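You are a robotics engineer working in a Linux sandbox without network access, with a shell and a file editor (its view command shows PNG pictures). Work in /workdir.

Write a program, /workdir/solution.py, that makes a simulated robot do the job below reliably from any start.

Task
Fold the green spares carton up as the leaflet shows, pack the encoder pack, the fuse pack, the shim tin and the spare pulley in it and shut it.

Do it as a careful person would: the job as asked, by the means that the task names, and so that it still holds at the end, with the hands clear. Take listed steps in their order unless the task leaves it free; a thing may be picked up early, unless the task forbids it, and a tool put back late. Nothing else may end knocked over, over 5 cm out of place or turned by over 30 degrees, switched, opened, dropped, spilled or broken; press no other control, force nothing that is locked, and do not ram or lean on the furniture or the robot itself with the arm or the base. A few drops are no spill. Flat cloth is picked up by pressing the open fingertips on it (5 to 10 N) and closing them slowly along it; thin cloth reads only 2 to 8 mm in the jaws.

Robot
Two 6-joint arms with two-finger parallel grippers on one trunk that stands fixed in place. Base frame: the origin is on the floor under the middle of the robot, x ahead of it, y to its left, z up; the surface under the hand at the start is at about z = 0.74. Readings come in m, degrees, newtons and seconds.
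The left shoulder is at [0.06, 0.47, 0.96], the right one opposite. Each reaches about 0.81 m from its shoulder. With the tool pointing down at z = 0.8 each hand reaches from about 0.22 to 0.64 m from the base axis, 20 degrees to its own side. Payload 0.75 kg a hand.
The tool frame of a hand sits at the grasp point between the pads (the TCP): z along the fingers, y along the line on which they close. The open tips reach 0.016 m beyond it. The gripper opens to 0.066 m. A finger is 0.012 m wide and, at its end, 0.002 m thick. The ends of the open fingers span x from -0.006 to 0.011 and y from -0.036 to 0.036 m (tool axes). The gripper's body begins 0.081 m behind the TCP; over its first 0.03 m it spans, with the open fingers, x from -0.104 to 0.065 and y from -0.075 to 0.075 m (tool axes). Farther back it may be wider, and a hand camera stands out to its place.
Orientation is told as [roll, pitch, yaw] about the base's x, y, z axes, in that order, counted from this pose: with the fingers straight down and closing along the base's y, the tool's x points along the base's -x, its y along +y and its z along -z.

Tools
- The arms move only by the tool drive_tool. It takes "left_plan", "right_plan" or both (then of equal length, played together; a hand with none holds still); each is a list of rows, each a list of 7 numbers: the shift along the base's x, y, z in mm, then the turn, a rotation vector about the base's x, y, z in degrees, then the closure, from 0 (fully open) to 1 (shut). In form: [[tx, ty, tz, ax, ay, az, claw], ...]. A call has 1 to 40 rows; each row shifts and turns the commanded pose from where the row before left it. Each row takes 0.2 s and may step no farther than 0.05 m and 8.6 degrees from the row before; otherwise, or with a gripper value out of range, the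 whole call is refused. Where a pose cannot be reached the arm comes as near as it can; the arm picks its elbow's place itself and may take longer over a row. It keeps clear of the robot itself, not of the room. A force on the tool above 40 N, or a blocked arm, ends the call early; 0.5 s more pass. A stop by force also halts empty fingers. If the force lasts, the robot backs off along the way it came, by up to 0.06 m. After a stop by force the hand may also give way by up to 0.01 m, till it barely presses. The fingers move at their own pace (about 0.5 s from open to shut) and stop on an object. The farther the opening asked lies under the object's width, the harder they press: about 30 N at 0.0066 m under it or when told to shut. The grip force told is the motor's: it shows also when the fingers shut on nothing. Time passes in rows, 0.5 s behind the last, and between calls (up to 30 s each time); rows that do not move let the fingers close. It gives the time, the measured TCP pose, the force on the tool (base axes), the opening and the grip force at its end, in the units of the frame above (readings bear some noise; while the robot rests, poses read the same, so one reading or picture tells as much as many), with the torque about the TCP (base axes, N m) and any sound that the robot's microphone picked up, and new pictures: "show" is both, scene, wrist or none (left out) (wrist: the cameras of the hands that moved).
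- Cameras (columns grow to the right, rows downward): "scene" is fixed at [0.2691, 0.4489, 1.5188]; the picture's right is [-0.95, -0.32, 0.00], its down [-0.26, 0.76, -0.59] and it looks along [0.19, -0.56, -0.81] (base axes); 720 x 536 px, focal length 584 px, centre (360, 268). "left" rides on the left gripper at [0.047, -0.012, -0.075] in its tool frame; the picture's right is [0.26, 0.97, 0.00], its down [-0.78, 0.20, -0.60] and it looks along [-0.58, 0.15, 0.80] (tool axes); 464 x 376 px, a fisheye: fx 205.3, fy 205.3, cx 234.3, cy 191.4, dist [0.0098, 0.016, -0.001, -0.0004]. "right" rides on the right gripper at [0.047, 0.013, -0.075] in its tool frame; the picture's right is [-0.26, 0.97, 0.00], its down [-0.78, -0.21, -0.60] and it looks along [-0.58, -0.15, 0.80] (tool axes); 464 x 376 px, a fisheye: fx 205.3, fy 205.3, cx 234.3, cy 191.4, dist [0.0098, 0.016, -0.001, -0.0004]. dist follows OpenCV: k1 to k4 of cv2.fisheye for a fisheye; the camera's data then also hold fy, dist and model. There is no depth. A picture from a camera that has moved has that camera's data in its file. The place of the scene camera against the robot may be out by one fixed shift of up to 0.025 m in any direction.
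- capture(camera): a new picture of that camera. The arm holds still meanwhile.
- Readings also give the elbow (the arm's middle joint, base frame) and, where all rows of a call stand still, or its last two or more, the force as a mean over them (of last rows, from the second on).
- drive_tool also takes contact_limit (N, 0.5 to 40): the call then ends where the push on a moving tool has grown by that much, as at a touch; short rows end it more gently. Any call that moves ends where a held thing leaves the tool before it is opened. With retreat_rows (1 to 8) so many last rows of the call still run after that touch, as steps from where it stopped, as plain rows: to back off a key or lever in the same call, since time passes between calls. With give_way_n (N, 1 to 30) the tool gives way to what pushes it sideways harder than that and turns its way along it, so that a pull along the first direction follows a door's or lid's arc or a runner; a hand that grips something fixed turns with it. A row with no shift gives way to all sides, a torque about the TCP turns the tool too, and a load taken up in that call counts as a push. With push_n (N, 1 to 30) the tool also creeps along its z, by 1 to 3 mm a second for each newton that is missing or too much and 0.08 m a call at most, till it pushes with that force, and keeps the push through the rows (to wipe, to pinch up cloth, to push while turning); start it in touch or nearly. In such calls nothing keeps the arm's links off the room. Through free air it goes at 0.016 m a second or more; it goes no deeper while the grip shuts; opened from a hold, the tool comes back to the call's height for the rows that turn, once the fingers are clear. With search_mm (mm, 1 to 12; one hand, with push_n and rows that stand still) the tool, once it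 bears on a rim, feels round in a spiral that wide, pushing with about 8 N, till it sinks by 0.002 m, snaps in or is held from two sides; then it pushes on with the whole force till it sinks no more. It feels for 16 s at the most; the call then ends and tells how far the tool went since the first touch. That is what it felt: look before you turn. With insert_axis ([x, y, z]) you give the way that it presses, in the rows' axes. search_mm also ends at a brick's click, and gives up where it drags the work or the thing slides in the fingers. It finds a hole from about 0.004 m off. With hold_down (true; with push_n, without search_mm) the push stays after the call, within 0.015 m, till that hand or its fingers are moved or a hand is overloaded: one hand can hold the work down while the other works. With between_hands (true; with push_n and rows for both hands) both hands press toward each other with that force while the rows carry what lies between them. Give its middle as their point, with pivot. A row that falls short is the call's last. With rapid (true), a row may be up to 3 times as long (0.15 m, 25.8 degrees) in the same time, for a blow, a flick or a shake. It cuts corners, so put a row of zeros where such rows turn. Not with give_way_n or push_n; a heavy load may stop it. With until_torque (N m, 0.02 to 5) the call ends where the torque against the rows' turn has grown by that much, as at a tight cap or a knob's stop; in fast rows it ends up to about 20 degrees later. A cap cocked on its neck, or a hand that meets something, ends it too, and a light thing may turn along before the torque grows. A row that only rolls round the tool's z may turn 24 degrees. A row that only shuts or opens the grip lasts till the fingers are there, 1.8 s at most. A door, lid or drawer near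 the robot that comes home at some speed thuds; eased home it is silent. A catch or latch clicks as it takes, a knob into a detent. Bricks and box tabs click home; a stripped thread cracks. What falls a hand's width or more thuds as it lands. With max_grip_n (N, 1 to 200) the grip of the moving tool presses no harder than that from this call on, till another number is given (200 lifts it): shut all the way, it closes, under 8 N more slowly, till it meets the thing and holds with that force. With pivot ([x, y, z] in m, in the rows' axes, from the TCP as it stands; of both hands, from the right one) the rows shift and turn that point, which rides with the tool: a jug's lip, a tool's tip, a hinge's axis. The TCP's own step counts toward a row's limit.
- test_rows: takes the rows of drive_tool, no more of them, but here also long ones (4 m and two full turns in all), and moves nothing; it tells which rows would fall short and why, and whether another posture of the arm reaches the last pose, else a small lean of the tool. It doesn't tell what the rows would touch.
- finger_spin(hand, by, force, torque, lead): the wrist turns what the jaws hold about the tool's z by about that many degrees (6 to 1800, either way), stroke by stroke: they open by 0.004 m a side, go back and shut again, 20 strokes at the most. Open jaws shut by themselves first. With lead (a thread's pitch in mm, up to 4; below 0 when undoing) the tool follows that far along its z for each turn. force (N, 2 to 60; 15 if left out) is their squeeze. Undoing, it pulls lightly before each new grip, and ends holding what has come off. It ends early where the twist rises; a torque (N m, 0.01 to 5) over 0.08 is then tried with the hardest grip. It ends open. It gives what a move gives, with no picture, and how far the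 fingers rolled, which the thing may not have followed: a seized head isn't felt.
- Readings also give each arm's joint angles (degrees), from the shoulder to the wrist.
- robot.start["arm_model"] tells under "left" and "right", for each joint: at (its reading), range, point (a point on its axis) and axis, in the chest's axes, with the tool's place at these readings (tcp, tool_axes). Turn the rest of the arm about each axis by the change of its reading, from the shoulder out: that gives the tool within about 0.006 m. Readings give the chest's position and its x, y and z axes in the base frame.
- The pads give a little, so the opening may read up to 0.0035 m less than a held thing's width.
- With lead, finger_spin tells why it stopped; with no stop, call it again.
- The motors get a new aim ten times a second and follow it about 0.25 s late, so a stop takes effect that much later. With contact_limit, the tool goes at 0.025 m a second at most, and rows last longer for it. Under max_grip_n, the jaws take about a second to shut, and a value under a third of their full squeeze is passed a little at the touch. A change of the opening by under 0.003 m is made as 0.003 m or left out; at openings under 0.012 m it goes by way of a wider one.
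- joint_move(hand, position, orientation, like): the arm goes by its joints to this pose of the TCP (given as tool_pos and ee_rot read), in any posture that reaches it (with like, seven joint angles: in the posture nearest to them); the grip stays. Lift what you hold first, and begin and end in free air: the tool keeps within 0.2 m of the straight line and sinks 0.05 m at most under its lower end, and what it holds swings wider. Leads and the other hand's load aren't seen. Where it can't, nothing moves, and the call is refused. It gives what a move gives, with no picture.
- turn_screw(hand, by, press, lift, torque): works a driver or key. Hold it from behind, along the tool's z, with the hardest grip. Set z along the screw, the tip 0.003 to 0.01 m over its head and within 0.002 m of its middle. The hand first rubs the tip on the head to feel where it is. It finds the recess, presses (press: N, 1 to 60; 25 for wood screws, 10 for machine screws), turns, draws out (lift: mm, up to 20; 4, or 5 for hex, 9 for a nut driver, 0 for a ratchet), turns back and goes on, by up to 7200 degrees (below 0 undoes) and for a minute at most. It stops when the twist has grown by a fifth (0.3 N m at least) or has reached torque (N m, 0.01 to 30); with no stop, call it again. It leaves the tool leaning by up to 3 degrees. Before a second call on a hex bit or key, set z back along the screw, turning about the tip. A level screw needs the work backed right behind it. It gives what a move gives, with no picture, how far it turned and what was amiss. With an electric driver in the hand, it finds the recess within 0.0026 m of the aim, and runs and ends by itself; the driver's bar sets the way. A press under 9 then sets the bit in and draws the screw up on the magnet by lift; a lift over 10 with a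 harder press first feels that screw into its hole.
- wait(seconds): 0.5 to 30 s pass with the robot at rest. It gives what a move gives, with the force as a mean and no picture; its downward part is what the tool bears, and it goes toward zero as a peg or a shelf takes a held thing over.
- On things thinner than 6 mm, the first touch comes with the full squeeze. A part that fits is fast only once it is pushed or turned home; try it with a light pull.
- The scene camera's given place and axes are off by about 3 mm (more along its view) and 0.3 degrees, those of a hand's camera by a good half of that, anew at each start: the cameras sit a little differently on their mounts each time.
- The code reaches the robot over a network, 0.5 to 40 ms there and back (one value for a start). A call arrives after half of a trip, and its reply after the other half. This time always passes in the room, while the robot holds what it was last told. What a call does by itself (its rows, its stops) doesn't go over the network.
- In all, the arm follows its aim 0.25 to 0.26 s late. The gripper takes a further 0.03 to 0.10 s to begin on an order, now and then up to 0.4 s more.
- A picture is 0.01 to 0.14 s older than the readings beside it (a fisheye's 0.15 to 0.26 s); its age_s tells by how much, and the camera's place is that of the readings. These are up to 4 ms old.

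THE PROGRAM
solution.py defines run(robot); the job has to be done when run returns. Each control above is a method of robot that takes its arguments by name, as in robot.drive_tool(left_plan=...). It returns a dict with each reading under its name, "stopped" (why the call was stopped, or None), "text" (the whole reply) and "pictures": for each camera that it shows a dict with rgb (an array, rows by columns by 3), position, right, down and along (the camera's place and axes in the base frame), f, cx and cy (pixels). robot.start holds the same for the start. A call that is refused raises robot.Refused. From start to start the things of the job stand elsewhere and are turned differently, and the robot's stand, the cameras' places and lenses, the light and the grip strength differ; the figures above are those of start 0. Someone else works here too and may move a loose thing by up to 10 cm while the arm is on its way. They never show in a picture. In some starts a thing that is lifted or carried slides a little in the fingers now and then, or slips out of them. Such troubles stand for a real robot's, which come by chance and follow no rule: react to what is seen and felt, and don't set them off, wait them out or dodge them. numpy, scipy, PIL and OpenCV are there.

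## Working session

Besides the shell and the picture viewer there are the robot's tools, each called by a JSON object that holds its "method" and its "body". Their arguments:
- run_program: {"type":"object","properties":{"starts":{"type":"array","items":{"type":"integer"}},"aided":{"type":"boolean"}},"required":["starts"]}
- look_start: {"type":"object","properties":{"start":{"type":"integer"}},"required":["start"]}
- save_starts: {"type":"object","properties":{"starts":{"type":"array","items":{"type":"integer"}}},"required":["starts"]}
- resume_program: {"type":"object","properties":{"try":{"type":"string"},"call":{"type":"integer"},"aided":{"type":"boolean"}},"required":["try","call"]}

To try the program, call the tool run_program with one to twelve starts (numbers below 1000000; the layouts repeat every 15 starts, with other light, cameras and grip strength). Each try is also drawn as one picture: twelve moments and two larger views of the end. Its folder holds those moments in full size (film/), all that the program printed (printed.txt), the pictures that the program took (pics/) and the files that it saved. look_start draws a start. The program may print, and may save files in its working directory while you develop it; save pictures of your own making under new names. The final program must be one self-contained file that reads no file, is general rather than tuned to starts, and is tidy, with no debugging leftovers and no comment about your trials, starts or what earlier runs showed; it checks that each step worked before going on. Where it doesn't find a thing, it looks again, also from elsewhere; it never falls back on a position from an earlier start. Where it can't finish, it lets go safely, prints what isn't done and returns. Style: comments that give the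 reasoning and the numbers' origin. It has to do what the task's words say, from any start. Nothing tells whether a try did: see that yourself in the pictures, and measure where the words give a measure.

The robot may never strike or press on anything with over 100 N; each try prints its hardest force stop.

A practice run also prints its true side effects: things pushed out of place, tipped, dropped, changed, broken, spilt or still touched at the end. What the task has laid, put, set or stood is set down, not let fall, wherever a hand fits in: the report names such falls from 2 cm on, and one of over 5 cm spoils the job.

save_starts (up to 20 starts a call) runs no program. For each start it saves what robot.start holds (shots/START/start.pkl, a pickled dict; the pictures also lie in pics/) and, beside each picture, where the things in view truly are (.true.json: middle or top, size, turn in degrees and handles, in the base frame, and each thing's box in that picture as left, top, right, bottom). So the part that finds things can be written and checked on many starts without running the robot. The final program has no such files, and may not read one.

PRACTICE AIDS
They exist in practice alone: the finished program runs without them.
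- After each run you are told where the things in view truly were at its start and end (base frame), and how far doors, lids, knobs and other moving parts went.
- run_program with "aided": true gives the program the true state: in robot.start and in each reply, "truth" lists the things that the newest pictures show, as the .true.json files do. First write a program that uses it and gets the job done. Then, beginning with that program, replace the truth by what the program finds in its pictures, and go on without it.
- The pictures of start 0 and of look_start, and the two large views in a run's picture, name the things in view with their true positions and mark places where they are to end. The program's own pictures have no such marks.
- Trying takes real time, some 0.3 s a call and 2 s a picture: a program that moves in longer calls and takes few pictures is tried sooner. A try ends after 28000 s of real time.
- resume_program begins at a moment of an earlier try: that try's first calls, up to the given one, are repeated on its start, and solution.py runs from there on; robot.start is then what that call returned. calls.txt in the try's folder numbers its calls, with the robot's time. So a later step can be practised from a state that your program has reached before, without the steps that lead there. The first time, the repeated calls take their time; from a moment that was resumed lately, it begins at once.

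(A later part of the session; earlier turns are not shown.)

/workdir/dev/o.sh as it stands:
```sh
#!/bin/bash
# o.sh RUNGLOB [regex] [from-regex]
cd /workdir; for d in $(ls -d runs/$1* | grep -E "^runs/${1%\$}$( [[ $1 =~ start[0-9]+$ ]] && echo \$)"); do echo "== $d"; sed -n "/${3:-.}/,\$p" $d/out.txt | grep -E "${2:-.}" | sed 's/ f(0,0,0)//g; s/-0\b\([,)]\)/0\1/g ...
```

```bash
cd /workdir; cat src/a_model.py; cat src/i_run.py; cat src/z_debug.py
```

```text
"""Folds the green spares carton up, packs the four spares in it and shuts it.

Units are mm, degrees and newtons. Work on the carton is planned in its own frame: the
origin is on the table under the middle of the base, u points to the lid, v to the left
and z up. Whatever is done on both sides is written for the left and mirrored.

The arms are soft, their readings are some mm off and their force readings are mostly
friction. So a hand looks at the carton before it touches it, from the attitude it will
work in, and forces are set through the joints' stiffness instead of being read.
"""
from collections import namedtuple
from contextlib import suppress
from functools import partial
from itertools import product, takewhile

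import cv2
import numpy as np
from scipy.spatial.transform import Rotation

TABLE = 740.  # height of the table top, from the task
CARD = 3.     # thickness of the card


class Trouble(Exception):
    """A step has not worked; the text says what was seen or felt."""


# ---------------------------------------------------------------- geometry

def V(*a):
    return np.array(a, float)


def sind(a):
    return np.sin(np.radians(a))


def cosd(a):
    return np.cos(np.radians(a))


def norm(a):
    return np.linalg.norm(a, axis=-1)


def turn(vector):
    """Rotation matrix of a rotation vector."""
    v = np.radians(np.array(vector, float))
    a = np.sqrt(v @ v)
    if a < 1e-12:
        return np.eye(3)
    x, y, z = v / a
    K = np.array([[0, -z, y], [z, 0, -x], [-y, x, 0]])
    return np.eye(3) + np.sin(a) * K + (1 - np.cos(a)) * K @ K


def rotvec(R):
    return np.degrees(Rotation.from_matrix(R).as_rotvec())


def rx(a):
    return turn((a, 0, 0))


def ry(a):
    return turn((0, a, 0))


def rz(a):
    return turn((0, 0, a))


def lean_and_yaw(R):
    """A rotation as a turn about z followed by a lean; the four numbers blend without wrapping."""
    yaw = np.degrees(np.arctan2(R[1, 0] - R[0, 1], R[0, 0] + R[1, 1]))
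    return np.r_[rotvec(R @ rz(-yaw)), yaw]


def wrap(a, period=360):
    return (a + period / 2) % period - period / 2


UP = V(0, 0, 1)


# ---------------------------------------------------------------- the carton

def mirrored(outline):
    return [(u, -v) for u, v in outline][::-1]


def symmetric(half):
    return half + mirrored(half)


# The blank's outline and creases, measured in wrist pictures of it lying flat.
SIDE = [(-58.2, 91.5), (58.2, 91.5), (58.2, 135.3), (-58.2, 135.3)]
FRONT_EAR = [(-58.2, 94.6), (-58.2, 133.3), (-95, 133.3), (-114.2, 124.3), (-114.2, 94.6)]
BACK_EAR = [(58.2, 94.6), (108.2, 94.6), (108.2, 124.3), (90, 133.3), (58.2, 133.3)]
WING = [(110.5, 87.3), (210.9, 87.3), (197.3, 123.5), (149.5, 123.5), (135, 116.2),
        (122, 107.3), (114, 98.3)]
INNER = [(-152.8, 32), (-156.1, 34), (-156.1, 68), (-152.8, 70), (-152.8, 87.7), (-111.4, 89.3)]

# Every crease is at 0 degrees in the flat blank and at 90 in the shut carton.
Panel = namedtuple('Panel', 'parent hinge axis outline')
PANELS = {
    'base': Panel(None, None, None, symmetric([(-61.5, 91.5), (61.5, 91.5)])),
    'left side': Panel('base', (0, 91.5), (1, 0), SIDE),
    'right side': Panel('base', (0, -91.5), (-1, 0), mirrored(SIDE)),
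    'left front ear': Panel('left side', (-58.2, 0), (0, 1), FRONT_EAR),
    'right front ear': Panel('right side', (-58.2, 0), (0, 1), mirrored(FRONT_EAR)),
    'left back ear': Panel('left side', (58.2, 0), (0, -1), BACK_EAR),
    'right back ear': Panel('right side', (58.2, 0), (0, -1), mirrored(BACK_EAR)),
    'front wall': Panel('base', (-61.5, 0), (0, 1), symmetric([(-104.5, 93), (-61.5, 93)])),
    'wall top': Panel('front wall', (-104.5, 0), (0, 1),
                      symmetric([(-111.4, 89.3), (-104.5, 89.3)])),
    'inner wall': Panel('wall top', (-111.4, 0), (0, 1), symmetric(INNER)),
    'back wall': Panel('base', (61.5, 0), (0, -1), symmetric([(61.5, 91.8), (104.8, 91.8)])),
    'lid': Panel('back wall', (104.8, 0), (0, -1), symmetric([(104.8, 88.7), (218, 88.7)])),
    'left wing': Panel('lid', (0, 87.3), (1, 0), WING),
    'right wing': Panel('lid', (0, -87.3), (-1, 0), mirrored(WING)),
    'tuck': Panel('lid', (218, 0), (0, -1), symmetric([(218, 83.2), (252.8, 72)])),
}
NAMES = list(PANELS)
CREASES = NAMES[1:]


def placed(angles):
    """Rotation and shift that take each panel from the flat blank to its folded place."""
    out = {'base': (np.eye(3), np.zeros(3))}
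    for name in CREASES:
        panel = PANELS[name]
        R, t = out[panel.parent]
        hinge = V(*panel.hinge, CARD / 2)
        Q = turn(V(*panel.axis, 0) * angles.get(name, 0))
        out[name] = R @ Q, t + R @ (hinge - Q @ hinge)
    return out


def family(name):
    """Indices of a panel and of all that hang on it."""
    return [NAMES.index(name)] + [i for n in CREASES if PANELS[n].parent == name
                                  for i in family(n)]


def draw_blank():
    """Map of the flat blank in half millimetres, holding each panel's index."""
    labels = np.full((600, 900), -1, 'i2')
    for i in reversed(range(len(NAMES))):
        mask = np.zeros(labels.shape, 'u1')
        corners = (np.array(PANELS[NAMES[i]].outline) + [180, 150]) * 32
        cv2.fillPoly(mask, [np.round(corners).astype('i4')], 1, shift=4)
        labels[mask > 0] = i
    return labels


LABELS = draw_blank()


def panel_at(uv):
    k = np.round((uv + [180, 150]) * 2).clip(0, [899, 599]).astype(int)
    return LABELS[k[..., 1], k[..., 0]]


def panel_edges():
    """Points every 3 mm round each panel: their places, their outward normals, their panels
    and the crease they lie on (0 for a cut edge)."""
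    found = []
    for i, name in enumerate(NAMES):
        a = np.array(PANELS[name].outline, float)
        b = np.roll(a, -1, 0)
        sense = np.sign(np.sum(a[:, 0] * b[:, 1] - a[:, 1] * b[:, 0]))
        for A, B in zip(a, b):
            along = (B - A) / norm(B - A)
            out = V(along[1], -along[0]) * sense
            for s in np.arange(2.5, norm(B - A) - 2, 3):
                beyond = panel_at(A + along * s + 0.9 * out)
                found.append((*(A + along * s), *out, 0, i, 0 if beyond < 0 else max(i, beyond)))
    for v in np.r_[35:68:3, -35:-68:-3]:  # the two slots in the base
        found += [(-57.7, v, 1, 0, 0, 0, 0), (-53, v, -1, 0, 0, 0, 0)]
    found = np.array(found)
    return found[:, :2], found[:, 2:5], *found[:, 5:].T.astype(int)


def dense(outline):
    """An outline in short pieces, for a fisheye bends long ones."""
    corners = np.c_[outline, np.zeros(len(outline))]
    return np.vstack([np.linspace(a, b, int(norm(b - a) / 8) + 1, endpoint=False)
                      for a, b in zip(corners, np.roll(corners, -1, 0))])


EDGE_AT, EDGE_OUT, EDGE_PANEL, EDGE_CREASE = panel_edges()
OUTLINES = [dense(panel.outline) for panel in PANELS.values()]


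class Carton:
    """Where the carton stands (x, y, yaw) and how far each crease is folded."""

    def __init__(self, pose, angles=None):
        self.pose = np.array(pose, float)
        self.angles = dict(angles or dict.fromkeys(CREASES, 0.))

    def copy(self):
        return Carton(self.pose, self.angles)

    def panels(self):
        """All panels' rotations and shifts in the base frame."""
        R, t = (np.array(a) for a in zip(*placed(self.angles).values()))
        Q = rz(self.pose[2])
        return Q @ R, t @ Q.T + V(*self.pose[:2], TABLE)



# ---------------------------------------------------------------- the job

TRIES = 4
SIDES = ['left side', 'right side']

# What each step does, the side of the hand that does it, how, and the creases it may leave anywhere.
Step = namedtuple('Step', 'what side do creases')
STEPS = [
    Step('clear a place', 0, make_room, []),
    Step('slide the blank there', 0, lay_out, []),
    Step('fold the right side up', -1, fold_side, SIDES),
    Step('fold the left side up', 1, fold_side, SIDES + ['left front ear', 'left back ear']),
    Step('fold the left front ear in', 1, fold_front_ear, ['left side', 'left front ear']),
    Step('fold the right front ear in', -1, fold_front_ear, ['right side', 'right front ear']),
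    Step('fold the front wall up', -1, raise_front_wall, ['front wall']),
    Step('roll the inner wall in and lock it', -1, lock_front, ['front wall', 'wall top', 'inner wall']),
    Step('fold the right back ear in', -1, fold_back_ear, ['right back ear']),
    Step('fold the left back ear in', 1, fold_back_ear, ['left back ear']),
    Step('fold the left wing', 1, fold_wing, ['back wall', 'left wing']),
    Step('fold the right wing', -1, fold_wing, ['back wall', 'right wing']),
    Step('fold the tuck', 1, fold_tuck, ['back wall', 'tuck']),
    Step('fold the back wall up', 1, raise_back_wall, ['back wall']),
    *(Step(f'pack the {name}', 1, partial(pack, name=name), []) for name in SPOTS),
    Step('crease the lid', 1, crease_lid, ['back wall', 'lid']),
    Step('shut the lid', 1, shut_lid, ['back wall', 'lid']),
]


def put_back(bot, grasp):
    """Returns an item that is still in the fingers to where it was taken from."""
    arm, pose = grasp.arm, bot.table.items[grasp.name]
    bot.use(1)
    bot.glide(**bot.way(arm, [To((*arm.at[:2], OVER_WALLS)), over(pose, OVER_WALLS, grasp.yaw, grasp.lean)]), step=15)
    set_down(bot, grasp, pose, grasp.yaw, 0, 18)


def clear_hands(bot):
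    """Takes all force off, lets go and draws each hand back along its fingers."""
    bot.holder = None
    for arm in bot.arms:
        arm.settle()
    with suppress(Trouble):
        bot.move([To()], [To()])
    for arm in (bot.near, bot.far):
        if arm.load and is_held(arm.load):
            with suppress(Trouble):
                put_back(bot, arm.load)
        arm.load, width = None, min(OPEN, arm.opening + 14 * (arm.opening > 3))
        with suppress(Trouble):
            bot.move(**bot.way(arm, [To(width=width), To(), To(arm.at + 70 * arm.as_true(*arm.goal)[1][:, 2])]),
                     step=10, max_grip_n=200)


def attempt(bot, step):
    """Does a step. If it goes wrong, the hands draw back, look at everything anew and try again."""
    for tried in range(TRIES):
        try:
            if tried:
                clear_hands(bot)
                survey(bot, set(ITEMS) - set(bot.table.packed), dict.fromkeys(step.creases, (-45 * ('ear' in step.what), 105)))
            if step.side:
                work_from(bot, step.side)
            step.do(bot)
            return True
        except Trouble as trouble:
            print(f'Trying to {step.what}: {trouble}')
    return False


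def run(robot):
    bot = Bot(robot)
    done = len(list(takewhile(partial(attempt, bot), STEPS)))
    if done < len(STEPS):
        clear_hands(bot)
        print('Not done:', '; '.join(step.what for step in STEPS[done:]))
    else:
        print('The carton is folded, packed and shut.')
    with suppress(Trouble):
        if bot.place is not None:
            work_from(bot, 1)

# ================================================================ DEV ONLY
import pickle, glob, time, traceback
from scipy.spatial import cKDTree
np.set_printoptions(precision=1, suppress=True, linewidth=250)
NEAR = 8
OUT, PICS, TRUTH, NEW, CALLS = [], [], {}, set(), [0]
def log(*a): OUT.append(' '.join(str(x) for x in a))
def fmt(a): return '(' + ','.join(f'{x:.0f}' for x in a) + ')'
def fm1(a): return '(' + ','.join(f'{x:.1f}' for x in a) + ')'
def short(n): return ''.join(w[0] for w in n.split())
TN = {'ls':'left side','rs':'right side','lfe':'left front ear','rfe':'right front ear','lbe':'left back ear','rbe':'right back ear','fw':'front wall','wt':'wall top','iw':'inner wall','bw':'back wall','l':'lid','llw':'left wing','rlw':'right wing','lf':'tuck'}
def true_carton():
    t = TRUTH.get('c')
    if not t: return None
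    c = Carton((t['centre'][0]*1000, t['centre'][1]*1000, t['yaw']+90))
    for n, v in TRUTH.items():
        if n.startswith('c ') and 'moves' in v: c.angles[TN.get(short(n[2:]), 'tuck')] = v['now']
    return c
class Spy:
    def __init__(s, r): s.r = r; s.start = r.start; s.Refused = r.Refused; s.last = r.start; s.take(r.start)
    def take(s, r):
        if 'left_tool_pos' in r: s.last = r
        if r.get('pictures'): NEW.clear()
        for t in r.get('truth') or []:
            n = t['name'].replace('green spares carton', 'c'); TRUTH[n] = t; NEW.add(n)
        return r
    def __getattr__(s, n):
        def call(**k):
            CALLS[0] += 1; return s.take(getattr(s.r, n)(**k))
        return call
def box(x, y, z, d=8): return np.stack(np.meshgrid(*[np.linspace(a, b, int((b-a)/d)+2) for a, b in (x, y, z)]), -1).reshape(-1, 3)
BODY = np.vstack([box((-15,25),(-75,75),(-105,-78),12), box((-105,-60),(-22,22),(-140,-90),14), box((-60,-15),(-15,15),(-135,-105),14), box((35,66),(-28,28),(-105,-72),12), box((-30,35),(-36,36),(-215,-105),18)])
def hand_points(w):
    return np.vstack([[(x, g*(w/2+y), 16-d) for d in np.arange(0,80,6) for x in np.linspace(-1.5-.305*d, 8.2+.206*d, 3) for y in (.07*d, 2+min(.412*d,30)) for g in (1,-1)], BODY])
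_y, _x = np.nonzero(LABELS[::8, ::8] >= 0); CI = LABELS[::8, ::8][_y, _x]; CP = np.c_[_x*4.-180, _y*4.-150, np.full(len(_x), 1.5)]
def caller():
    st = [f for f in traceback.extract_stack()[:-1] if f.name not in ('move','glide','_move','_glide','caller','servo','_view','view','look','_look','steer','approach','check_fold','transfer','_servo')]
    return f'{st[-1].name}:{st[-1].lineno}'
_m, _v = Bot.move, Bot.view
def _move(s, near=(), far=(), step=25, swing=6, rest=0, **o):
    P = {a: a.path(w, step, swing) for a, w in ((s.near, near), (s.far, far)) if w}; worst = {}; n = max(map(len, P.values()))
    if s.carton: Rc, tc = s.carton.panels(); tree = cKDTree(np.einsum('nij,nj->ni', Rc[CI], CP) + tc[CI])
    for k in sorted(set(list(range(0, n, 2)) + [n-1])):
        W = []
        for a in s.arms:
            if a in P: pt = P[a][min(k, len(P[a])-1)]; (p, R), w = a.as_read(*pt[:2]), pt[2]
            else: (p, R), w = a.pose, a.width
            G = hand_points(w); X = p + a.fix[:3] + G @ (turn(a.fix[3:]) @ R).T; W.append(X); b = G[:, 2] < -66
            if a in P:
                d = {'table': X[b, 2].min()-748, 'platform': np.maximum(X[:, 0]-175, X[:, 2]-832).min()}
                if s.carton: d['carton'] = tree.query(X[b], distance_upper_bound=15)[0].min()
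                for m, x in d.items(): worst[a.name[0]+'-'+m] = min(worst.get(a.name[0]+'-'+m, 99), x)
        worst['hands'] = min(worst.get('hands', 99), cKDTree(W[0]).query(W[1], distance_upper_bound=20)[0].min()-5)
    bad = {m: round(x) for m, x in worst.items() if x < NEAR}; text = ''
    try: text = _m(s, near, far, step, swing, rest, **o); return text
    except Stopped as e: text = 'STOP ' + str(e); raise
    finally:
        r = s.robot.last; t = f"[{r['t']:.0f}] {caller()}"
        for a in P: t += f" {a.name[0].upper()}{fmt(a.at)} e{fm1(a.at-a.as_true(*a.goal)[0])} f{fmt(a.force)} F{fmt(a.frame.axes.T@np.array(r[a.name+'_force']))} w{a.opening:.0f}/{r[a.name+'_gripper_force']:.0f}"
        ex = [l.replace('approached as far as the arm can','')[:170] for l in text.split('\n') if l and not l.startswith(('t:','left_','right_','chest','left joints allow','right joints allow','stops so'))]
        log(t, *ex, f'!!NEAR {bad}' if bad else '')
def _view(s, arm):
    v = _v(s, arm)
    PICS.append(dict(tag=caller(), cam=arm.name, pic=v.picture, tcp=v.tcp, R=arm.pose[1], mount=v.mount, guess=v.guess, width=arm.opening, carton=s.carton and (s.carton.pose.copy(), dict(s.carton.angles)), truth=[TRUTH[n] for n in NEW if n in TRUTH], view=v))
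    return v
Bot.move, Bot.view = _move, _view
def state(tag, est=None):
    c = true_carton()
    if c is None or 'c' not in NEW: log('   >>', tag, est and fmt(est.pose), est and ' '.join(f'{short(n)}={a:.0f}' for n, a in est.angles.items() if abs(a) > 1)); return
    log('   >>', tag, 'true', fmt(c.pose), 'est', est and fm1(est.pose-c.pose), f"tilt {TRUTH['c']['tilt']}" if TRUTH['c']['tilt'] else '',
        ' '.join(f'{k}={c.angles[n]:.0f}' + (f'~{est.angles[n]:.0f}' if est and abs(est.angles[n]-c.angles[n]) > 3.5 else '') for k, n in TN.items() if (abs(c.angles[n]) > 2.5 and not (c.angles['inner wall'] > 80 and abs(c.angles[n] - 90) < 3 and k in 'ls rs lfe rfe fw wt iw'.split())) or (est and abs(est.angles[n] - c.angles[n]) > 3.5)))
def snap(bot, cam='near', tag=''):
    name = {'near': bot.near.name, 'far': bot.far.name}.get(cam, cam); r = bot.robot.capture(camera=name)
    PICS.append(dict(tag=tag or caller(), cam=name, pic=r['pictures'][name], truth=r.get('truth'))); state(f'#{len(PICS)-1} {tag}')
def mark(bot, name):
    bot.wait(0.5); st = {k: v for k, v in bot.__dict__.items() if k not in ('robot', 'arms', 'near', 'far')}
    arms = [{k: v for k, v in a.__dict__.items() if k != 'frame'} for a in bot.arms]; c = st.pop('carton'); st['table'] = st['table'].__dict__
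    st['holder'] = bot.holder and {k: v for k, v in bot.holder.__dict__.items() if k != 'arm'}
    for d in arms: d['lag'] = d['lag'].__dict__
    pickle.dump((st, arms, c and (c.pose, c.angles), TRUTH, CALLS[0]), open(f'mark_{name}.pkl', 'wb')); log('MARK', name, 'call', CALLS[0], 't', bot.robot.last['t'])
def load(bot, run, name):
    st, arms, c, T, CALLS[0] = pickle.load(open(glob.glob(f'/workdir/runs/{run}' + '*' * (run[-1] != '/'))[0] + f'/mark_{name}.pkl', 'rb'))
    bot.table.__dict__.update(st.pop('table')); h = st.pop('holder')
    for a, d in zip(bot.arms, arms): a.lag.__dict__.update(d.pop('lag'))
    bot.__dict__.update(st); bot.carton = c and Carton(*c); TRUTH.update(T)
    for a, d in zip(bot.arms, arms): a.__dict__.update(d)
    bot.use(bot.side, bot.on_carton); bot.place = V(*bot.place[:2], 0)
    if h: bot.holder = Holder(bot.far, 1, 6); bot.holder.__dict__.update(h)
def run(robot):
    t0, c0 = time.time(), time.process_time(); bot = Bot(Spy(robot))
    try: main(bot)
    except Trouble as e: log('FAIL', e, traceback.extract_tb(e.__traceback__)[-1].lineno)
    except Exception: log('CRASH', traceback.format_exc())
    finally:
        log(f"END t={bot.robot.last['t']:.0f} calls={CALLS[0]} pics={len(PICS)} real={time.time()-t0:.0f} cpu={time.process_time()-c0:.0f} from {time.strftime('%H:%M:%S', time.gmtime(t0))}")
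        for p in PICS:
            v = p.pop('view', None); p['fix'] = v and v.fix
        pickle.dump(PICS, open('log.pkl', 'wb')); open('out.txt', 'w').write('\n'.join(OUT) + '\n')
_l = Bot.look
def _look(s, arm, moved=True, unsure=()):
    try: return _l(s, arm, moved, unsure)
    finally:
        v = PICS[-1]['view']; PICS[-1]['args'] = (moved, unsure); c = true_carton(); rel = ''
        if c is not None and 'c' in NEW:
            PICS[-1]['true'] = (c.pose.copy(), dict(c.angles))
        state(f"#{len(PICS)-1} {caller()} {arm.name[0]} m{getattr(v,'match',0):.2f} fix{fm1(v.fix)}", s.carton)
Bot.look = _look
def steps(bot, todo):
    for name, f in todo: f(); mark(bot, name)

SNAP = set()
_s = Bot.servo
def _servo(s, way, extra=(0, 0, 0), axes=(1, 1, 1), again=0, **o):
    who = caller().split(':')[0]
    if who not in SNAP: return _s(s, way, extra, axes, again, **o)
    for to in way + way[-1:] * again: extra = _s(s, [to], extra, axes, 0, **o); snap(s, 'near', fmt(extra))
    return extra
Bot.servo = _servo
def resume(bot, todo):
    t = bot.robot.start['t']
    if t > 1:
        import re
        for f in sorted(glob.glob('/workdir/runs/*/out.txt'))[::-1]:
            m = [n for n, T in re.findall(r'MARK (\S+) call \d+ t (\S+)', open(f).read()) if abs(float(T) - t) < .06]
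            if m and norm(pickle.load(open(f[:-7] + f'mark_{m[0]}.pkl', 'rb'))[1][0]['pose'][0] - bot.arms[0].pose[0]) < 1: break
        else: raise Exception('no mark')
        load(bot, f.split('/')[-2] + '/', m[0]); log('FROM', f, m[0]); todo = todo[[n for n, _ in todo].index(m[0]) + 1:]
    steps(bot, todo)
_w = Bot.wait
def _wait(s, t):
    r = _w(s, t)
    if t > 6 and 'dwell' in SNAP: snap(s, 'near', 'dwell')
    return r
Bot.wait = _wait

def print(*a):
    e = sys.exc_info()[1]
    log('Again', *a, *([f'{f.name}:{f.lineno}' for f in traceback.extract_tb(e.__traceback__)[1:4]] if e else []))
import sys
KEYS = 'aside out side1 side2 ear1 ear2 front locked bear1 bear2 wing1 wing2 tuck back penc pfus pshi pspa crease shut'.split()
def job(bot, last='shut', skip=(), tries=4):
    global TRIES; TRIES = tries
    def one(key, step):
        if key in skip: return
        if not attempt(bot, step): raise Trouble('gave up: ' + step.what)
        if key == 'aside': log('place', bot.place, bot.table.edge(), {k[:3]: fmt(v) for k, v in bot.table.items.items()})
        if key == 'pspa': log('packed', {k[:3]: fmt(v) for k, v in bot.table.packed.items()})
    resume(bot, [(k, partial(one, k, s)) for k, s in zip(KEYS, STEPS)][:KEYS.index(last) + 1])
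    if last == 'shut': snap(bot, 'far', 'end'); bot.wait(30); snap(bot, 'far', 'end+30'); work_from(bot, 1)
```

```bash
cd /workdir; cat src/f_front.py; cat src/g_back.py
```

```text
# ---------------------------------------------------------------- folding: sides and front

# Card springs back: a crease keeps some 0.6 of the angle it was held at, and takes about ten
# seconds to get there. So each is folded past its right angle, as far as it goes, and held.
DWELL = 9


def check_fold(bot, name, expected, least):
    bot.carton.angles[name] = expected
    bot.look(bot.near, unsure={name: (0, expected + 20)})
    if bot.carton.angles[name] < least:
        raise Trouble(f'the {name} stands at {bot.carton.angles[name]:.0f} degrees only')


# A finger's edges, from the middle of its tip's inner edge, for a hand that points down.
FINGER = np.array([(x, y, z) for z in np.arange(0, 70, 2.) for x in (-5 - 0.206 * z, 0, 5 + 0.305 * z)
                   for y in (0.07 * z, 2 + min(0.412 * z, 30))])


def touch(name, angles, u, v, R, fingers=(1,)):
    """Where a fingertip is when the finger (1 the near one, -1 the other) just touches a panel's
    outer face, the tip being over the point (u, v) of the flat blank; and the way to push."""
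    Q, t = placed(angles)[name]
    points = np.vstack([FINGER * [1, side, 1] for side in fingers]) @ R.T @ Q + [u, v, 0]
    flat = [i for i in family(name) if NAMES[i] == name or NAMES[i] not in angles]
    on = np.isin(panel_at(points[:, :2]), flat)
    return Q @ V(u, v, -points[on, 2].max()) + t, Q[:, 2]


def round_u(angle, radius, hinge=91.5):
    """A point on the left side's swing, the way out from its hinge and the way on."""
    out = V(0, cosd(angle), sind(angle))
    return V(0, hinge, CARD / 2) + radius * out, out, np.cross((1, 0, 0), out)


def prise_up(bot):
    """No finger gets under flat card, and friction on a flap's edge is too weak to crease it.
    So the far flap is pinned and the whole blank lifted by its near edge: the long lever creases
    the far flap, and the near finger ends under the near one."""
    arm = bot.near
    hold(bot, 0, -104)
    arm.tip = LOWER
    bot.approach(arm, [To((0, 150, 80), SLANT, OPEN), To((0, 146, 22))])
    slant_fix = arm.fix
    bot.approach(arm, [To((0, 146, 22), rx(-5))], moved=False)  # upright, the tip keeps the edge
    edge = V(0, 135.3, 0)
    bot.glide([To(edge + (0, 8, 7))], within=2)
    bot.move([To(edge + (0, 8, -1), force=-UP), To(edge + (0, 3, -1), force=-UP)], step=4)
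    away = arm.frame.axes.T @ (arm.pose[0] - arm.shoulder) * [1, 1, 0]
    away *= 1.2 / norm(away)  # pushing along the arm, where it is stiff

    def poke(angle):
        at, out, on = round_u(angle, 226.8, -91.5)
        return To(at, force=away - 8 * out + on)

    def lift(angle):
        at, _, on = round_u(angle, 214, -91.5)
        return To(at, force=on)

    bot.move([To(edge, force=away + (0, -8, -3))], step=4, rest=1)
    bot.move([poke(a) for a in (0, 0.5, 1, 2, 3, 5, 8, 12, 16, 20, 24, 28)], step=8)
    bot.wait(4)
    bot.move([poke(a) for a in (24, 20, 16, 12)] + [To(poke(12).at), To(round_u(12, 245, -91.5)[0])], step=12)
    arm.fix = slant_fix
    bot.glide([To((0, 155, 25), SLANT), To((0, 146, 12))], step=15)
    bot.move([To((0, 141, 2)), To((0, 123, 2))] + [lift(a) for a in (10, 20, 30, 36, 42)], step=12)
    bot.wait(5)
    bot.move([lift(a) for a in (30, 20, 10)] + [To((0, 123, 2))], step=15)
    let_go(bot, 50)
    bot.carton.angles[f'{bot.far.name} side'] = 16
    hold(bot, 0, -15, look=False)


def fold_side(bot):
    arm, name = bot.near, bot.mine('side')
    if bot.carton.angles[name] < 10:
        prise_up(bot)
    else:
        hold(bot, 0, -15)
        arm.tip = LOWER
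        bot.approach(arm, [To((0, 150, 80), SLANT, OPEN), To((0, 146, 22))], unsure={name: (0, 105)})
        bot.glide([To((0, 142, 7))], within=2)
        bot.move([To((0, 139, 2)), To((0, 125, 3))], step=6)

    def push(angle, force=0):
        at, _, on = round_u(angle, 33)
        return To(at, force=force * on)

    bot.move([push(a, 4) for a in np.linspace(15, 110, 7)], step=10, rest=2)
    bot.carton.angles[name] = 110
    bot.look(arm, unsure={name: (80, 130)})
    bot.servo([push(125, 4), push(137, 5), push(145, 7), push(152, 8)], again=1)
    bot.wait(DWELL + 2)
    bot.move([push(a) for a in range(140, 60, -15)] + [To((0, 120, 30))], step=10)
    bot.glide([To((0, 140, 70))])
    ears = [bot.mine('front ear'), bot.mine('back ear')]
    bot.carton.angles.update({name: 95, ears[0]: -42, ears[1]: -42})  # the base has bent the ears out
    bot.look(arm, unsure={name: (0, 105), ears[0]: (-55, 5), ears[1]: (-55, 5)})
    if bot.carton.angles[name] < 85:
        raise Trouble(f'the {name} has not stayed up')
    # A side that leans in would dig its ear into the base: the inner finger draws it out a little.
    bot.glide([To((0, 130, 60), rx(-12))])
    bot.move([To((0, 130, 16)), To((0, 168, 16), force=(0, 1, 0)), To((0, 150, 16)), To((0, 150, 60))], step=10)
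    bot.carton.angles[name] -= 12


def sweep_ear(bot, name, push, top):
    """`push` gives the hand's place for an angle of the ear, a force and a standoff."""
    def start(up):
        return push(bot.carton.angles[name], back=14, up=up)

    known = bot.carton.angles[name]
    way = [To(start(up).at, start(up).R, max(start(up).width, 40)) for up in (75, 46)]  # shut, it sees little
    bot.approach(bot.near, way, unsure={name: (known - 12, known + 12)})
    bot.glide([start(40)], within=2.5)
    bot.move([start(0)], step=12)
    bot.move([push(a, 1.5) for a in np.arange(bot.carton.angles[name], top - 10, 15)], step=10, swing=8)
    bot.servo([push(top, 1.5)], again=1)
    bot.wait(DWELL)
    bot.move([push(a) for a in np.arange(top - 15, 80, -15)] + [push(75, back=7)], step=12, swing=8)
    bot.glide([push(75, back=7, up=58)], step=20)


def fold_front_ear(bot):
    """The ear is taken in the fork of the fingers and pushed low down, by a finger that leans
    back and rolls with it. Pushed at its top, it would bend the side with it."""
    hold(bot, 24, -44)
    bot.near.tip = BETWEEN

    def push(angle, force=0, back=0, up=0):
        along, width = V(-cosd(angle), -sind(angle), 0), np.interp(angle, (10, 45), (48, 28))
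        R = turn(along * np.clip(angle / 7, 0, 16)) @ rz(min(0.75 * angle, 92))
        angles = {'left side': bot.carton.angles[bot.mine('side')], 'left front ear': angle}
        at, on = touch('left front ear', angles, -99, 103, R)
        return To(at - back * on + up * UP - R[:, 1] * width / 2, R, width, force * on)

    sweep_ear(bot, bot.mine('front ear'), push, 133)
    check_fold(bot, bot.mine('front ear'), 80, 68)


def raise_front_wall(bot):
    """The far hand lifts the carton by its side, for the near finger to get under the front."""
    near, far, R = bot.near, bot.far, rx(-48)
    aside = rz(-18) @ R  # keeps the camera off the robot's platform
    near.tip, far.tip = LOWER, BETWEEN
    side = bot.carton.angles[f'{far.name} side']

    def pinch(lift, radius=24, width=0):
        tilt = ry(lift / 4.2)  # the carton rocks on its lid's end
        at = V(200, 0, 0) + tilt @ V(-235, -91.5 - radius * cosd(side), 1.5 + radius * sind(side))
        return To(at, tilt @ rx(90 - side + min(lift / 3, 6)), width)

    under = V(-140, 72, 4)
    bot.approach(far, [pinch(0, 95, 33), pinch(0, 62, 33)])
    bot.approach(near, [To(under + (0, 30, 90), aside, OPEN), To(under + (0, 28, 22))], moved=False)
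    bot.glide([To(under + (0, 26, 8))], [pinch(0, 52, 33)], within=2)
    bot.move(far=[pinch(0, width=33), pinch(0)], step=15, rest=3, max_grip_n=20)
    bot.move(far=[pinch(28)], step=10, rest=1)
    bot.move([To(under + (0, 25, 2)), To(under)], step=10)
    bot.move(far=[pinch(2), pinch(2, width=33)], step=12, rest=2, max_grip_n=200)
    bot.move(far=[pinch(0, 80, 33)], step=15)
    hold(bot, 60, -25, 15, look=False)
    bot.look(near, unsure={'front wall': (0, bot.carton.angles['front wall'] + 24)})

    def push(angle, force=3.5):
        out, on = V(-cosd(angle), 0, sind(angle)), V(sind(angle), 0, cosd(angle))
        return To(V(-61.5 - 12, 72, 1.5 - 12) + 72 * out - 1.5 * on, rz(min(0, (angle - 60) * 0.4)) @ R, force=force * on)

    bot.move([push(a) for a in (20, 30, 45, 60)], step=10)
    bot.servo([push(a) for a in (75, 86, 88)])  # past 90 it would shut the sides out
    bot.wait(DWELL)
    bot.move([push(a, 0) for a in (80, 65, 50, 42)], step=12)
    bot.glide([To(push(42).at + (0, 40, 25))], step=20)
    check_fold(bot, 'front wall', 52, 40)


def square_sides(bot):
    """A crease rests anywhere in a band of 13 degrees, and the work on ears and front leaves
    the sides at its outer end. The inner wall cannot be rolled over them then. So both hands
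    nudge them upright, which also keeps the carton in its place."""
    flip = V(1, -1, 1)

    def both(*way):
        return way, [To(to.at * flip, to.R * np.outer(flip, flip), OPEN, to.force * flip) for to in way]

    def push(angle, force=0, back=0, up=0):
        at, _, on = round_u(angle, 33)
        return To(at - (back + CARD / 2) * on + up * UP, SLANT, OPEN, force * on)

    bot.near.tip, bot.far.tip = LOWER, LOWER * flip
    for arm, way in zip((bot.near, bot.far), both(push(75, back=25, up=60), push(75, back=25, up=10))):
        bot.approach(arm, way, moved=arm is bot.near)
    bot.glide(*both(push(75, back=6)), within=2.5)
    bot.move(*both(push(75), push(88, 1.5), push(98, 3)), step=4, rest=4)
    bot.move(*both(push(88), push(75, back=8)), step=5)
    bot.glide(*both(push(75, back=20, up=50)))


SPRUNG_BACK = {'front wall': 51, 'wall top': 20, 'inner wall': 30}  # if the tabs do not hold


def roll_inner_wall(bot):
    """One finger rolls the inner wall over; the other comes down outside the front wall."""
    arm, v, R = bot.near, 56, rz(90)
    bot.carton.angles.update({'left side': 89, 'right side': 89})
    hold(bot, 60, -25, 15)
    start = bot.carton.angles['front wall']
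    bent = bot.carton.angles['wall top'] + bot.carton.angles['inner wall']  # if it has sprung back out
    rest, arm.tip = start + bent, BETWEEN

    def roll(angle, force=0, drag=0, back=0):
        """`angle` is the sum of the three creases."""
        front = np.interp(angle, (rest, 90 + 1.6 * bent), (start, 90))
        top = min(angle - front, 92)
        at, on = touch('inner wall', {'front wall': front, 'wall top': top, 'inner wall': angle - front - top},
                       -141 - max(0, 90 - angle) / 5, v, R, (-1,))
        width = 24 if angle < 85 else 56  # narrow near the robot's platform
        force = force * min(1, (angle - rest) / 40) * on + drag * np.cross((0, -1, 0), on)
        return To(at - back * on - (width / 2, 0, 0), R, width, force)

    def sink(u, z, width, force):
        """`u` is the inner finger's. The jaws lag, so it keeps 10 mm from the wall's end as they narrow."""
        return To((u - width / 2, v, z), R, width, (2, 0, -force))

    first = roll(rest, back=7 + bent / 4)
    bot.approach(arm, [To(first.at + (0, 20, 55), R, first.width), To(first.at + (0, 0, 30))])
    bot.glide([first], within=2)
    bot.carton.angles.update(SPRUNG_BACK)
    bot.move([roll(a, 2.5) for a in np.r_[rest, np.arange(rest + 10, 82, 10)]], step=12)
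    rolls = (88, 3), (100, 5), (120, 6), (140, 6), (160, 6), (178, 7, 1), (195, 8, 2), (208, 8, 3)
    extra = bot.servo([roll(*r) for r in rolls if r[0] > rest + 5])
    sinks = (-32, 27, 47, 6), (-29, 24, 38, 6), (-26, 19, 37, 6), (-25, 14, 38, 6), (-25, 9, 38, 4), (-27, 6, 36, 3)
    extra = bot.servo([sink(*s) for s in sinks], extra, (0, 0, 1))
    # Shut at the foot of the wall, the jaws bring the tabs over their slots.
    bot.move([To((arm.at[0] - 14, v, 5), R, 0, extra)], rest=4, max_grip_n=200)
    if not 4 < arm.opening < 14:
        raise Trouble('the inner wall has not come to lie against the front wall')
    bot.carton.pose[:2] += arm.frame.axes[:2, 0] * (arm.at[0] + 63 - arm.opening / 2)
    bot.use(bot.side, on_carton=True)


def press_tabs_home(bot):
    """With the wall still pinched, the far hand presses on its top; the tabs click into their
    slots as the pinch opens."""
    near, far = bot.near, bot.far
    let_go(bot)
    bot.carton.angles.update({'left side': 90, 'right side': 90, 'left front ear': 90, 'right front ear': 90,
                              'front wall': 90, 'wall top': 75, 'inner wall': 105})
    bot.approach(far, [To((-56, -60, 80), rx(20), OPEN)])
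    bot.glide(far=[To((-56, -60, 55), width=0)], within=2)
    heard = bot.move(far=[To((-56, -60, 46), force=-f * UP) for f in (4, 4, 12, 20, 26)], step=4, rest=2)
    heard += bot.move([To(width=20)], rest=3)
    here = far.at
    bot.move(far=[To(here), To(here + 10 * UP)], step=5)
    bot.glide([To(near.at + 70 * UP)], [To((-56, -90, 100), width=OPEN)], step=20)
    if 'click' not in heard:
        bot.carton.angles.update(SPRUNG_BACK)
        raise Trouble('the tabs have not clicked')


def lock_front(bot):
    if bot.carton.angles['front wall'] < 78:  # else the tabs hold it already
        square_sides(bot)
        roll_inner_wall(bot)
        press_tabs_home(bot)
    else:
        bot.glide([To((-57, 56, 78), rz(90), 20)])
    bot.carton.angles.update({'wall top': 90, 'inner wall': 90})
    check_fold(bot, 'front wall', 90, 82)

# ---------------------------------------------------------------- folding: back and lid

# The lid is too far off to be worked on from the back. So the carton is drawn in for its wings,
# and turned across, its lid to the left arm, for all that hinges the other way. These are its
# poses and the room needed there, as in TO_FOLD. A slanted finger clears a tray 80 mm from its tip.
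FOR_WING = {1: ((345, 0, 0), 80, 190, 130, 205), -1: ((345, 0, 0), 80, 190, 205, 130)}
ACROSS = (385, -110, 90), 105, 105, 80, 320
TO_PACK = (345, 0, 0), 80, 100, 130, 130
TO_SHUT = (385, -25, 90), 105, 105, 120, 200
HANGING = rz(-90)  # the hands as they hang, seen from the carton that stands across
FLAPS = dict.fromkeys(('left wing', 'right wing', 'tuck'), 90)
AT_WING = rz(20) @ SLANT  # turned in, the hand stays clear of the trays


def fold_back_ear(bot):
    """It has to stay nearly square, or the rising back wall jams under it."""
    R = rx(-15)
    hold(bot, -2, -35, width=24)
    bot.near.tip = BETWEEN

    def push(angle, force=0, back=0, up=0):
        at, on = touch('left back ear', {'left side': 90, 'left back ear': angle}, 94, 116, R, (1, -1))
        return To(at - back * on + up * UP, R, 0, force * on)

    sweep_ear(bot, bot.mine('back ear'), push, 159)
    check_fold(bot, bot.mine('back ear'), 92, 86)


def grip_front(bot, v=0, lean=12):
    """The far hand pinches the locked front wall, above anything that lies in the carton."""
    arm, R = bot.far, rx(lean) @ HANGING
    arm.tip = BETWEEN
    tip = V(-58, v, 28 if bot.table.packed or v else 18)
    bot.approach(arm, [To(tip + R[:, 2] * 85, R, 36), To(tip + R[:, 2] * 50)])
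    bot.glide(far=[To(tip + R[:, 2] * (54 - tip[2]) / R[2, 2])], within=2)
    bot.move(far=[To(tip), To(width=0)], step=12, rest=4, max_grip_n=200)
    if not 4 < arm.opening < 14:
        raise Trouble('the front wall is not in the fingers')
    bot.holder = Holder(arm, 4, 12)


def carry(bot, where):
    """Drags the carton to a pose by its front wall, and keeps hold of it."""
    arm, pose = bot.far, bot.table.station(*where)
    grip_front(bot)
    old, new = arm.frame, Frame(pose, bot.side)
    Q, here, R = old.axes.T @ new.axes, arm.at, arm.as_true(*arm.goal)[1]
    there = old.axes.T @ (new.origin - old.origin) + Q @ here
    bot.carton.pose = pose
    bot.move(far=[To(here + 4 * UP), To(there + 4 * UP, Q @ R), To(there, force=-4 * UP)], step=12, swing=4, rest=2)
    pose[:2] += (old.axes @ (arm.at - there))[:2]
    bot.holder = Holder(arm, 4, 12)
    bot.use(bot.side, on_carton=True)


def bring(bot, where):
    """Carries the carton to a pose unless it is seen to stand there."""
    for _ in range(3):
        off = bot.carton.pose - bot.table.station(*where)
        if norm(off[:2]) < 15 and abs(off[2]) < 7:
            return
        carry(bot, where)
        let_go(bot)
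        bot.look(bot.far)
        bot.glide(far=park(bot, bot.far))
    raise Trouble('the carton does not go where it is carried')


def lift_lid(bot, push, top):
    """Bends the back wall's crease, which has the longer lever, and lets it down again."""
    start = bot.carton.angles['back wall']
    bot.move([push(a, 1) for a in np.arange(start + 5, top - 5, 8)], step=12)
    bot.servo([push(top, 1)], again=1)
    bot.wait(DWELL)
    bot.move([push(a, 0) for a in np.linspace(top - 6, top / 2, 8)], step=12)


def float_lid(bot):
    """Leaves the lid off the table, so that a finger gets under its flaps."""
    near, far, under = bot.near, bot.far, V(175, 108, 3)
    carry(bot, FOR_WING[bot.side])
    near.tip, R = LOWER, far.as_true(*far.goal)[1]
    bot.move(far=[To(width=20)], rest=1)  # in the fingers it stands askew
    bot.approach(near, [To(under + (-12, 45, 85), AT_WING, OPEN), To(under + (-10, 40, 20))])
    here = far.at
    bot.glide([To(under + (-10, 32, 6))], within=2)
    bot.move(far=[To(here, width=0), To(), To(), To(here + 20 * UP, ry(-5) @ R)], step=10, rest=1)
    bot.move([To(under + (-8, 24, 1)), To(under)], step=10)
    bot.move(far=[To(here, R, force=-6 * UP)], step=10, rest=1)
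    bot.holder = Holder(far, 6, 12)

    def push(angle, force):
        at, on = touch('left wing', {'back wall': angle}, *under[:2], AT_WING)
        return To(V(*at[:2], max(at[2], 3)), force=3 * force * on)

    lift_lid(bot, push, 54)
    bot.move([push(14, 0), To(under), To(under + (-10, 35, 6))], step=12)
    let_go(bot)
    bot.glide([To(under + (-10, 40, 20))])
    check_fold(bot, 'back wall', 12, 6)
    bot.glide(far=park(bot, far))


def lower_lid(bot, spot, R, slope):
    """The far hand takes the floating lid down along its arc to a known slope."""
    arm, width = bot.far, 50
    arm.tip, lead = BETWEEN, abs(R[0, 1]) * width / 2  # the finger that meets the lid first

    def on_slope(angle, up=0):
        Q, t = placed({'back wall': angle})['lid']
        return To(Q @ V(spot[0] + lead, spot[1], CARD) + t + (-lead, 0, up), R, width)

    start = max(slope, bot.carton.angles['back wall'])
    bot.approach(arm, [on_slope(start, 80), on_slope(start, 25)], moved=False)
    bot.move(far=[on_slope(a) for a in np.linspace(start, slope, 3)], step=10)


# A flap of the lid: where the near finger lies under it (u, v), that hand's attitude and opening,
# the force that bends it there and how far; and where, how and how hard the far hand pins the lid.
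Flap = namedtuple('Flap', 'name spot R width force top pin pin_R pin_force')
WING_FOLD = Flap('left wing', (162, 111), AT_WING, OPEN, 7, 162, (140, -15), PRESS, 14)
TUCK_FOLD = Flap('tuck', (244, 0), HANGING @ rx(-42), 40, 9, 112, (170, 0), HANGING @ PRESS, 20)


def fold_flap(bot, flap):
    """The near finger goes under a flap while the lid floats, and folds it once the lid is pinned."""
    out, axis = flap.R[:, 2] * [1, 1, 0] / norm(flap.R[:2, 2]), V(*PANELS[flap.name].axis, 0)
    bot.near.tip = BETWEEN + (0, flap.width / 2, 0)

    def outside(by, z):
        return To(V(*flap.spot, z) + by * out, flap.R, flap.width)

    def push(angle, share=1):
        at, on = touch(flap.name, {flap.name: angle}, *flap.spot, flap.R)
        return To(V(*at[:2], max(at[2], 2)), force=share * flap.force * on)

    bot.approach(bot.near, [outside(52, 85), outside(48, 22)])
    lower_lid(bot, flap.pin, flap.pin_R, np.degrees(17 / (flap.spot[0] - 61.5)))  # 17 mm under the flap
    bot.glide([outside(26, 9)], within=2)
    bot.move([outside(16, 4), outside(0, 2)], step=8)
    press_down(bot, (*flap.pin, CARD), flap.pin_force)
    bot.move([push(a) for a in (15, 30, 45, 60)], step=10)
    angles, extra = [60, *range(75, flap.top - 5, 18), flap.top, flap.top], np.zeros(3)
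    for before, angle in zip(angles, angles[1:]):  # unturned, the extra force would pull the tip off the edge
        extra = bot.servo([push(angle)], turn(axis * (angle - before)) @ extra)
    bot.wait(DWELL)
    bot.move([push(a, 0) for a in np.linspace(flap.top - 12, flap.top / 2, 6)], step=10)
    bot.glide([To(push(flap.top / 2).at + 110 * flap.R[:, 2] * [0.4, 0.4, 1])], step=20)
    bot.holder, here = None, bot.far.at
    bot.move(far=[To(here), To(here + (-1, 0, 15)), To(here + (-6, 0, 45))], step=6)
    bot.glide(far=park(bot, bot.far))


def fold_wing(bot):
    """It is left leaning in by some 6 degrees, and will go inside the wall by itself."""
    if bot.carton.angles['back wall'] < 6:
        float_lid(bot)
    bring(bot, FOR_WING[bot.side])
    fold_flap(bot, WING_FOLD)
    bot.glide([To((135, 75, 90), rz(10) @ rx(-18))])
    check_fold(bot, bot.mine('wing'), 97, 90)


def fold_tuck(bot):
    """It is left some 20 degrees short of square: its spring against the front wall is what
    keeps the lid shut."""
    bring(bot, ACROSS)
    fold_flap(bot, TUCK_FOLD)
    bot.glide([To((255, 0, 90), HANGING @ rx(-15), OPEN)])
    check_fold(bot, 'tuck', 68, 55)


def raise_back_wall(bot):
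    arm, R = bot.near, HANGING @ SLANT
    grip_front(bot)
    arm.tip = LOWER

    def push(angle, force):
        at, on = touch('lid', dict(FLAPS, **{'back wall': angle}), 203, 0, R)
        return To(V(*at[:2], max(at[2], 3)), R, OPEN, 2.5 * force * on)

    def beside(up):
        return To(push(bot.carton.angles['back wall'] - 7, 0).at + (38, 0, up), R, OPEN)

    bot.approach(arm, [beside(85), beside(25)], unsure={'back wall': (0, 60)})
    bot.move([beside(3), push(bot.carton.angles['back wall'] - 7, 0)], step=10)
    lift_lid(bot, push, 97)
    bot.glide([To(arm.at + (55, 0, 48))], step=20)  # along the fingers, or the upper one catches the tuck
    check_fold(bot, 'back wall', 48, 35)
```

```bash
cd /workdir; cat dev/tk.sh; ls runs | tail -12; dev/tk.sh 068 70 "tuck_in" | cut -c1-230
```

```text
#!/bin/bash
cd /workdir; W=200 dev/o.sh $1 "both:|tuck_in|shut_lid|>>|Again|FAIL|CRASH" "${3:-.}" | sed -E 's/ fix\([^)]*\)//; s/(lbe|rbe|wt|iw|llw|rlw)=[0-9~]+ //g; s/est None//; s/ w0\/[0-9]+//g; s/(tuck_in|both)://; s/!!NEAR.*//' | head -${2:-32} | cut -c1-150
063_start12
064_start0
064_start1
064_start12
064_start13
064_start4
064_start6
065_start13
066_start13
067_start13
068_start13
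069_start13
== runs/068_start13
[948] 1920 R(-95,0,92) e(-0.4,-0.0,0.2) F(0,0,-5) w66/0 
   >> #2 1922 r m0.69 true (390,-22,88) est (-0.2,-0.4,0.2)  bw=91 l=62 lf=65
[950] 1940 R(-77,0,59) e(-0.3,0.2,0.6) F(-4,5,2) 
[951] 1934 L(10,-1,71) e(0.1,-0.9,-0.2) f(-2,-2,-2) F(6,6,3) R(-69,0,56) e(-0.8,-0.3,-0.6) F(-6,6,1) 
   >> #3 (0,-2,0) (1,0,0) true (390,-23,88)   bw=91 l=62 lf=68
[952] 1934 L(8,-3,73) e(-1.1,-2.9,1.7) f(-4,-2,-2) F(7,2,5) R(-63,-2,55) e(-3.5,-2.4,-2.3) f(3,0,0) F(-10,4,0) 
   >> #4 (3,0,0) (2,-1,0) true (392,-25,88)   bw=91 l=60 lf=83
[953] 1934 L(7,-3,74) e(-3.9,-2.6,0.7) f(-4,1,-2) F(1,-7,4) R(-53,0,55) e(1.2,-0.3,0.5) f(6,-1,0) F(-9,4,0) 
   >> #5 (9,4,0) (1,0,0) true (391,-27,88)   bw=91 l=58 lf=104
[954] 1934 L(8,-1,74) e(-2.9,-1.2,0.4) f(3,4,-2) F(0,-5,6) R(-47,2,54) e(1.9,1.5,-1.0) f(5,0,0) F(-10,4,0) 
   >> #6 (9,7,0) (0,0,0) true (390,-27,87)   bw=90 l=59 lf=112
[955] 1934 L(9,0,72) e(-1.6,0.3,-1.8) f(3,7,-2) F(-1,-6,6) R(-46,3,55) e(3.1,3.1,-0.0) f(4,0,0) F(-2,0,-5) 
   >> #7 (9,8,0) (-1,0,0) true (389,-27,87)   bw=88 l=63 lf=112
[956] 1934 L(10,4,63) e(2.3,4.1,-5.1) f(4,8,-9) F(-1,-7,12) R(-48,4,47) e(1.4,3.6,-2.0) f(3,0,0) F(-2,0,0) 
   >> #8 (4,4,0) (0,-1,0) true (386,-25,88)   bw=85 l=75 lf=107
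[957] 1934 L(9,8,49) e(3.6,8.1,-10.7) f(-2,5,-10) F(6,-1,10) R(-52,0,45) e(-1.9,0.0,-2.7) f(4,-1,0) F(0,-3,0) 
   >> #9 (-6,-3,0) (1,-2,0) true (385,-23,88)   bw=87 l=90 lf=95
[959] 1952 L(6,8,46) e(1.6,8.4,-11.0) f(-1,0,-7) F(5,5,4) R(-77,0,55) e(0.6,-0.2,0.6) F(6,-6,-4) 
   >> #10  true (384,-23,88)   bw=87 l=91 lf=88
[960] shut_lid:1959 L(6,6,47) e(1.8,6.3,-8.8) f(-1,0,-6) F(1,2,-3) 
[960] shut_lid:1959 L(5,1,50) e(1.7,0.9,-2.2) f(-1,-1,-4) F(0,0,-3) 
   >> #11  true (385,-23,88)   bw=87 l=92 lf=88
[962] shut_lid:1963 L(6,1,41) e(2.8,1.3,-6.4) f(0,0,-13) F(2,1,14) 
[974] shut_lid:1965 L(3,1,71) e(-0.3,1.0,-1.6) F(-2,-2,-6) 
[976] shut_lid:1967 L(111,-1,120) e(0.7,-0.5,0.5) F(-6,-8,-3) w66/0 R(-121,-1,91) e(-0.7,-1.3,0.6) F(5,-6,-5) w66/0 
   >> #12 shut_lid:1969 r m0.87 true (384,-22,88) est (4.4,0.3,-0.2)  bw=87 l=96~91 lf=84~90
   >> #13 end true (384,-22,88)   bw=87 l=96 lf=84
   >> #14 end+30 true (384,-22,88)   bw=87 l=96 lf=84
```

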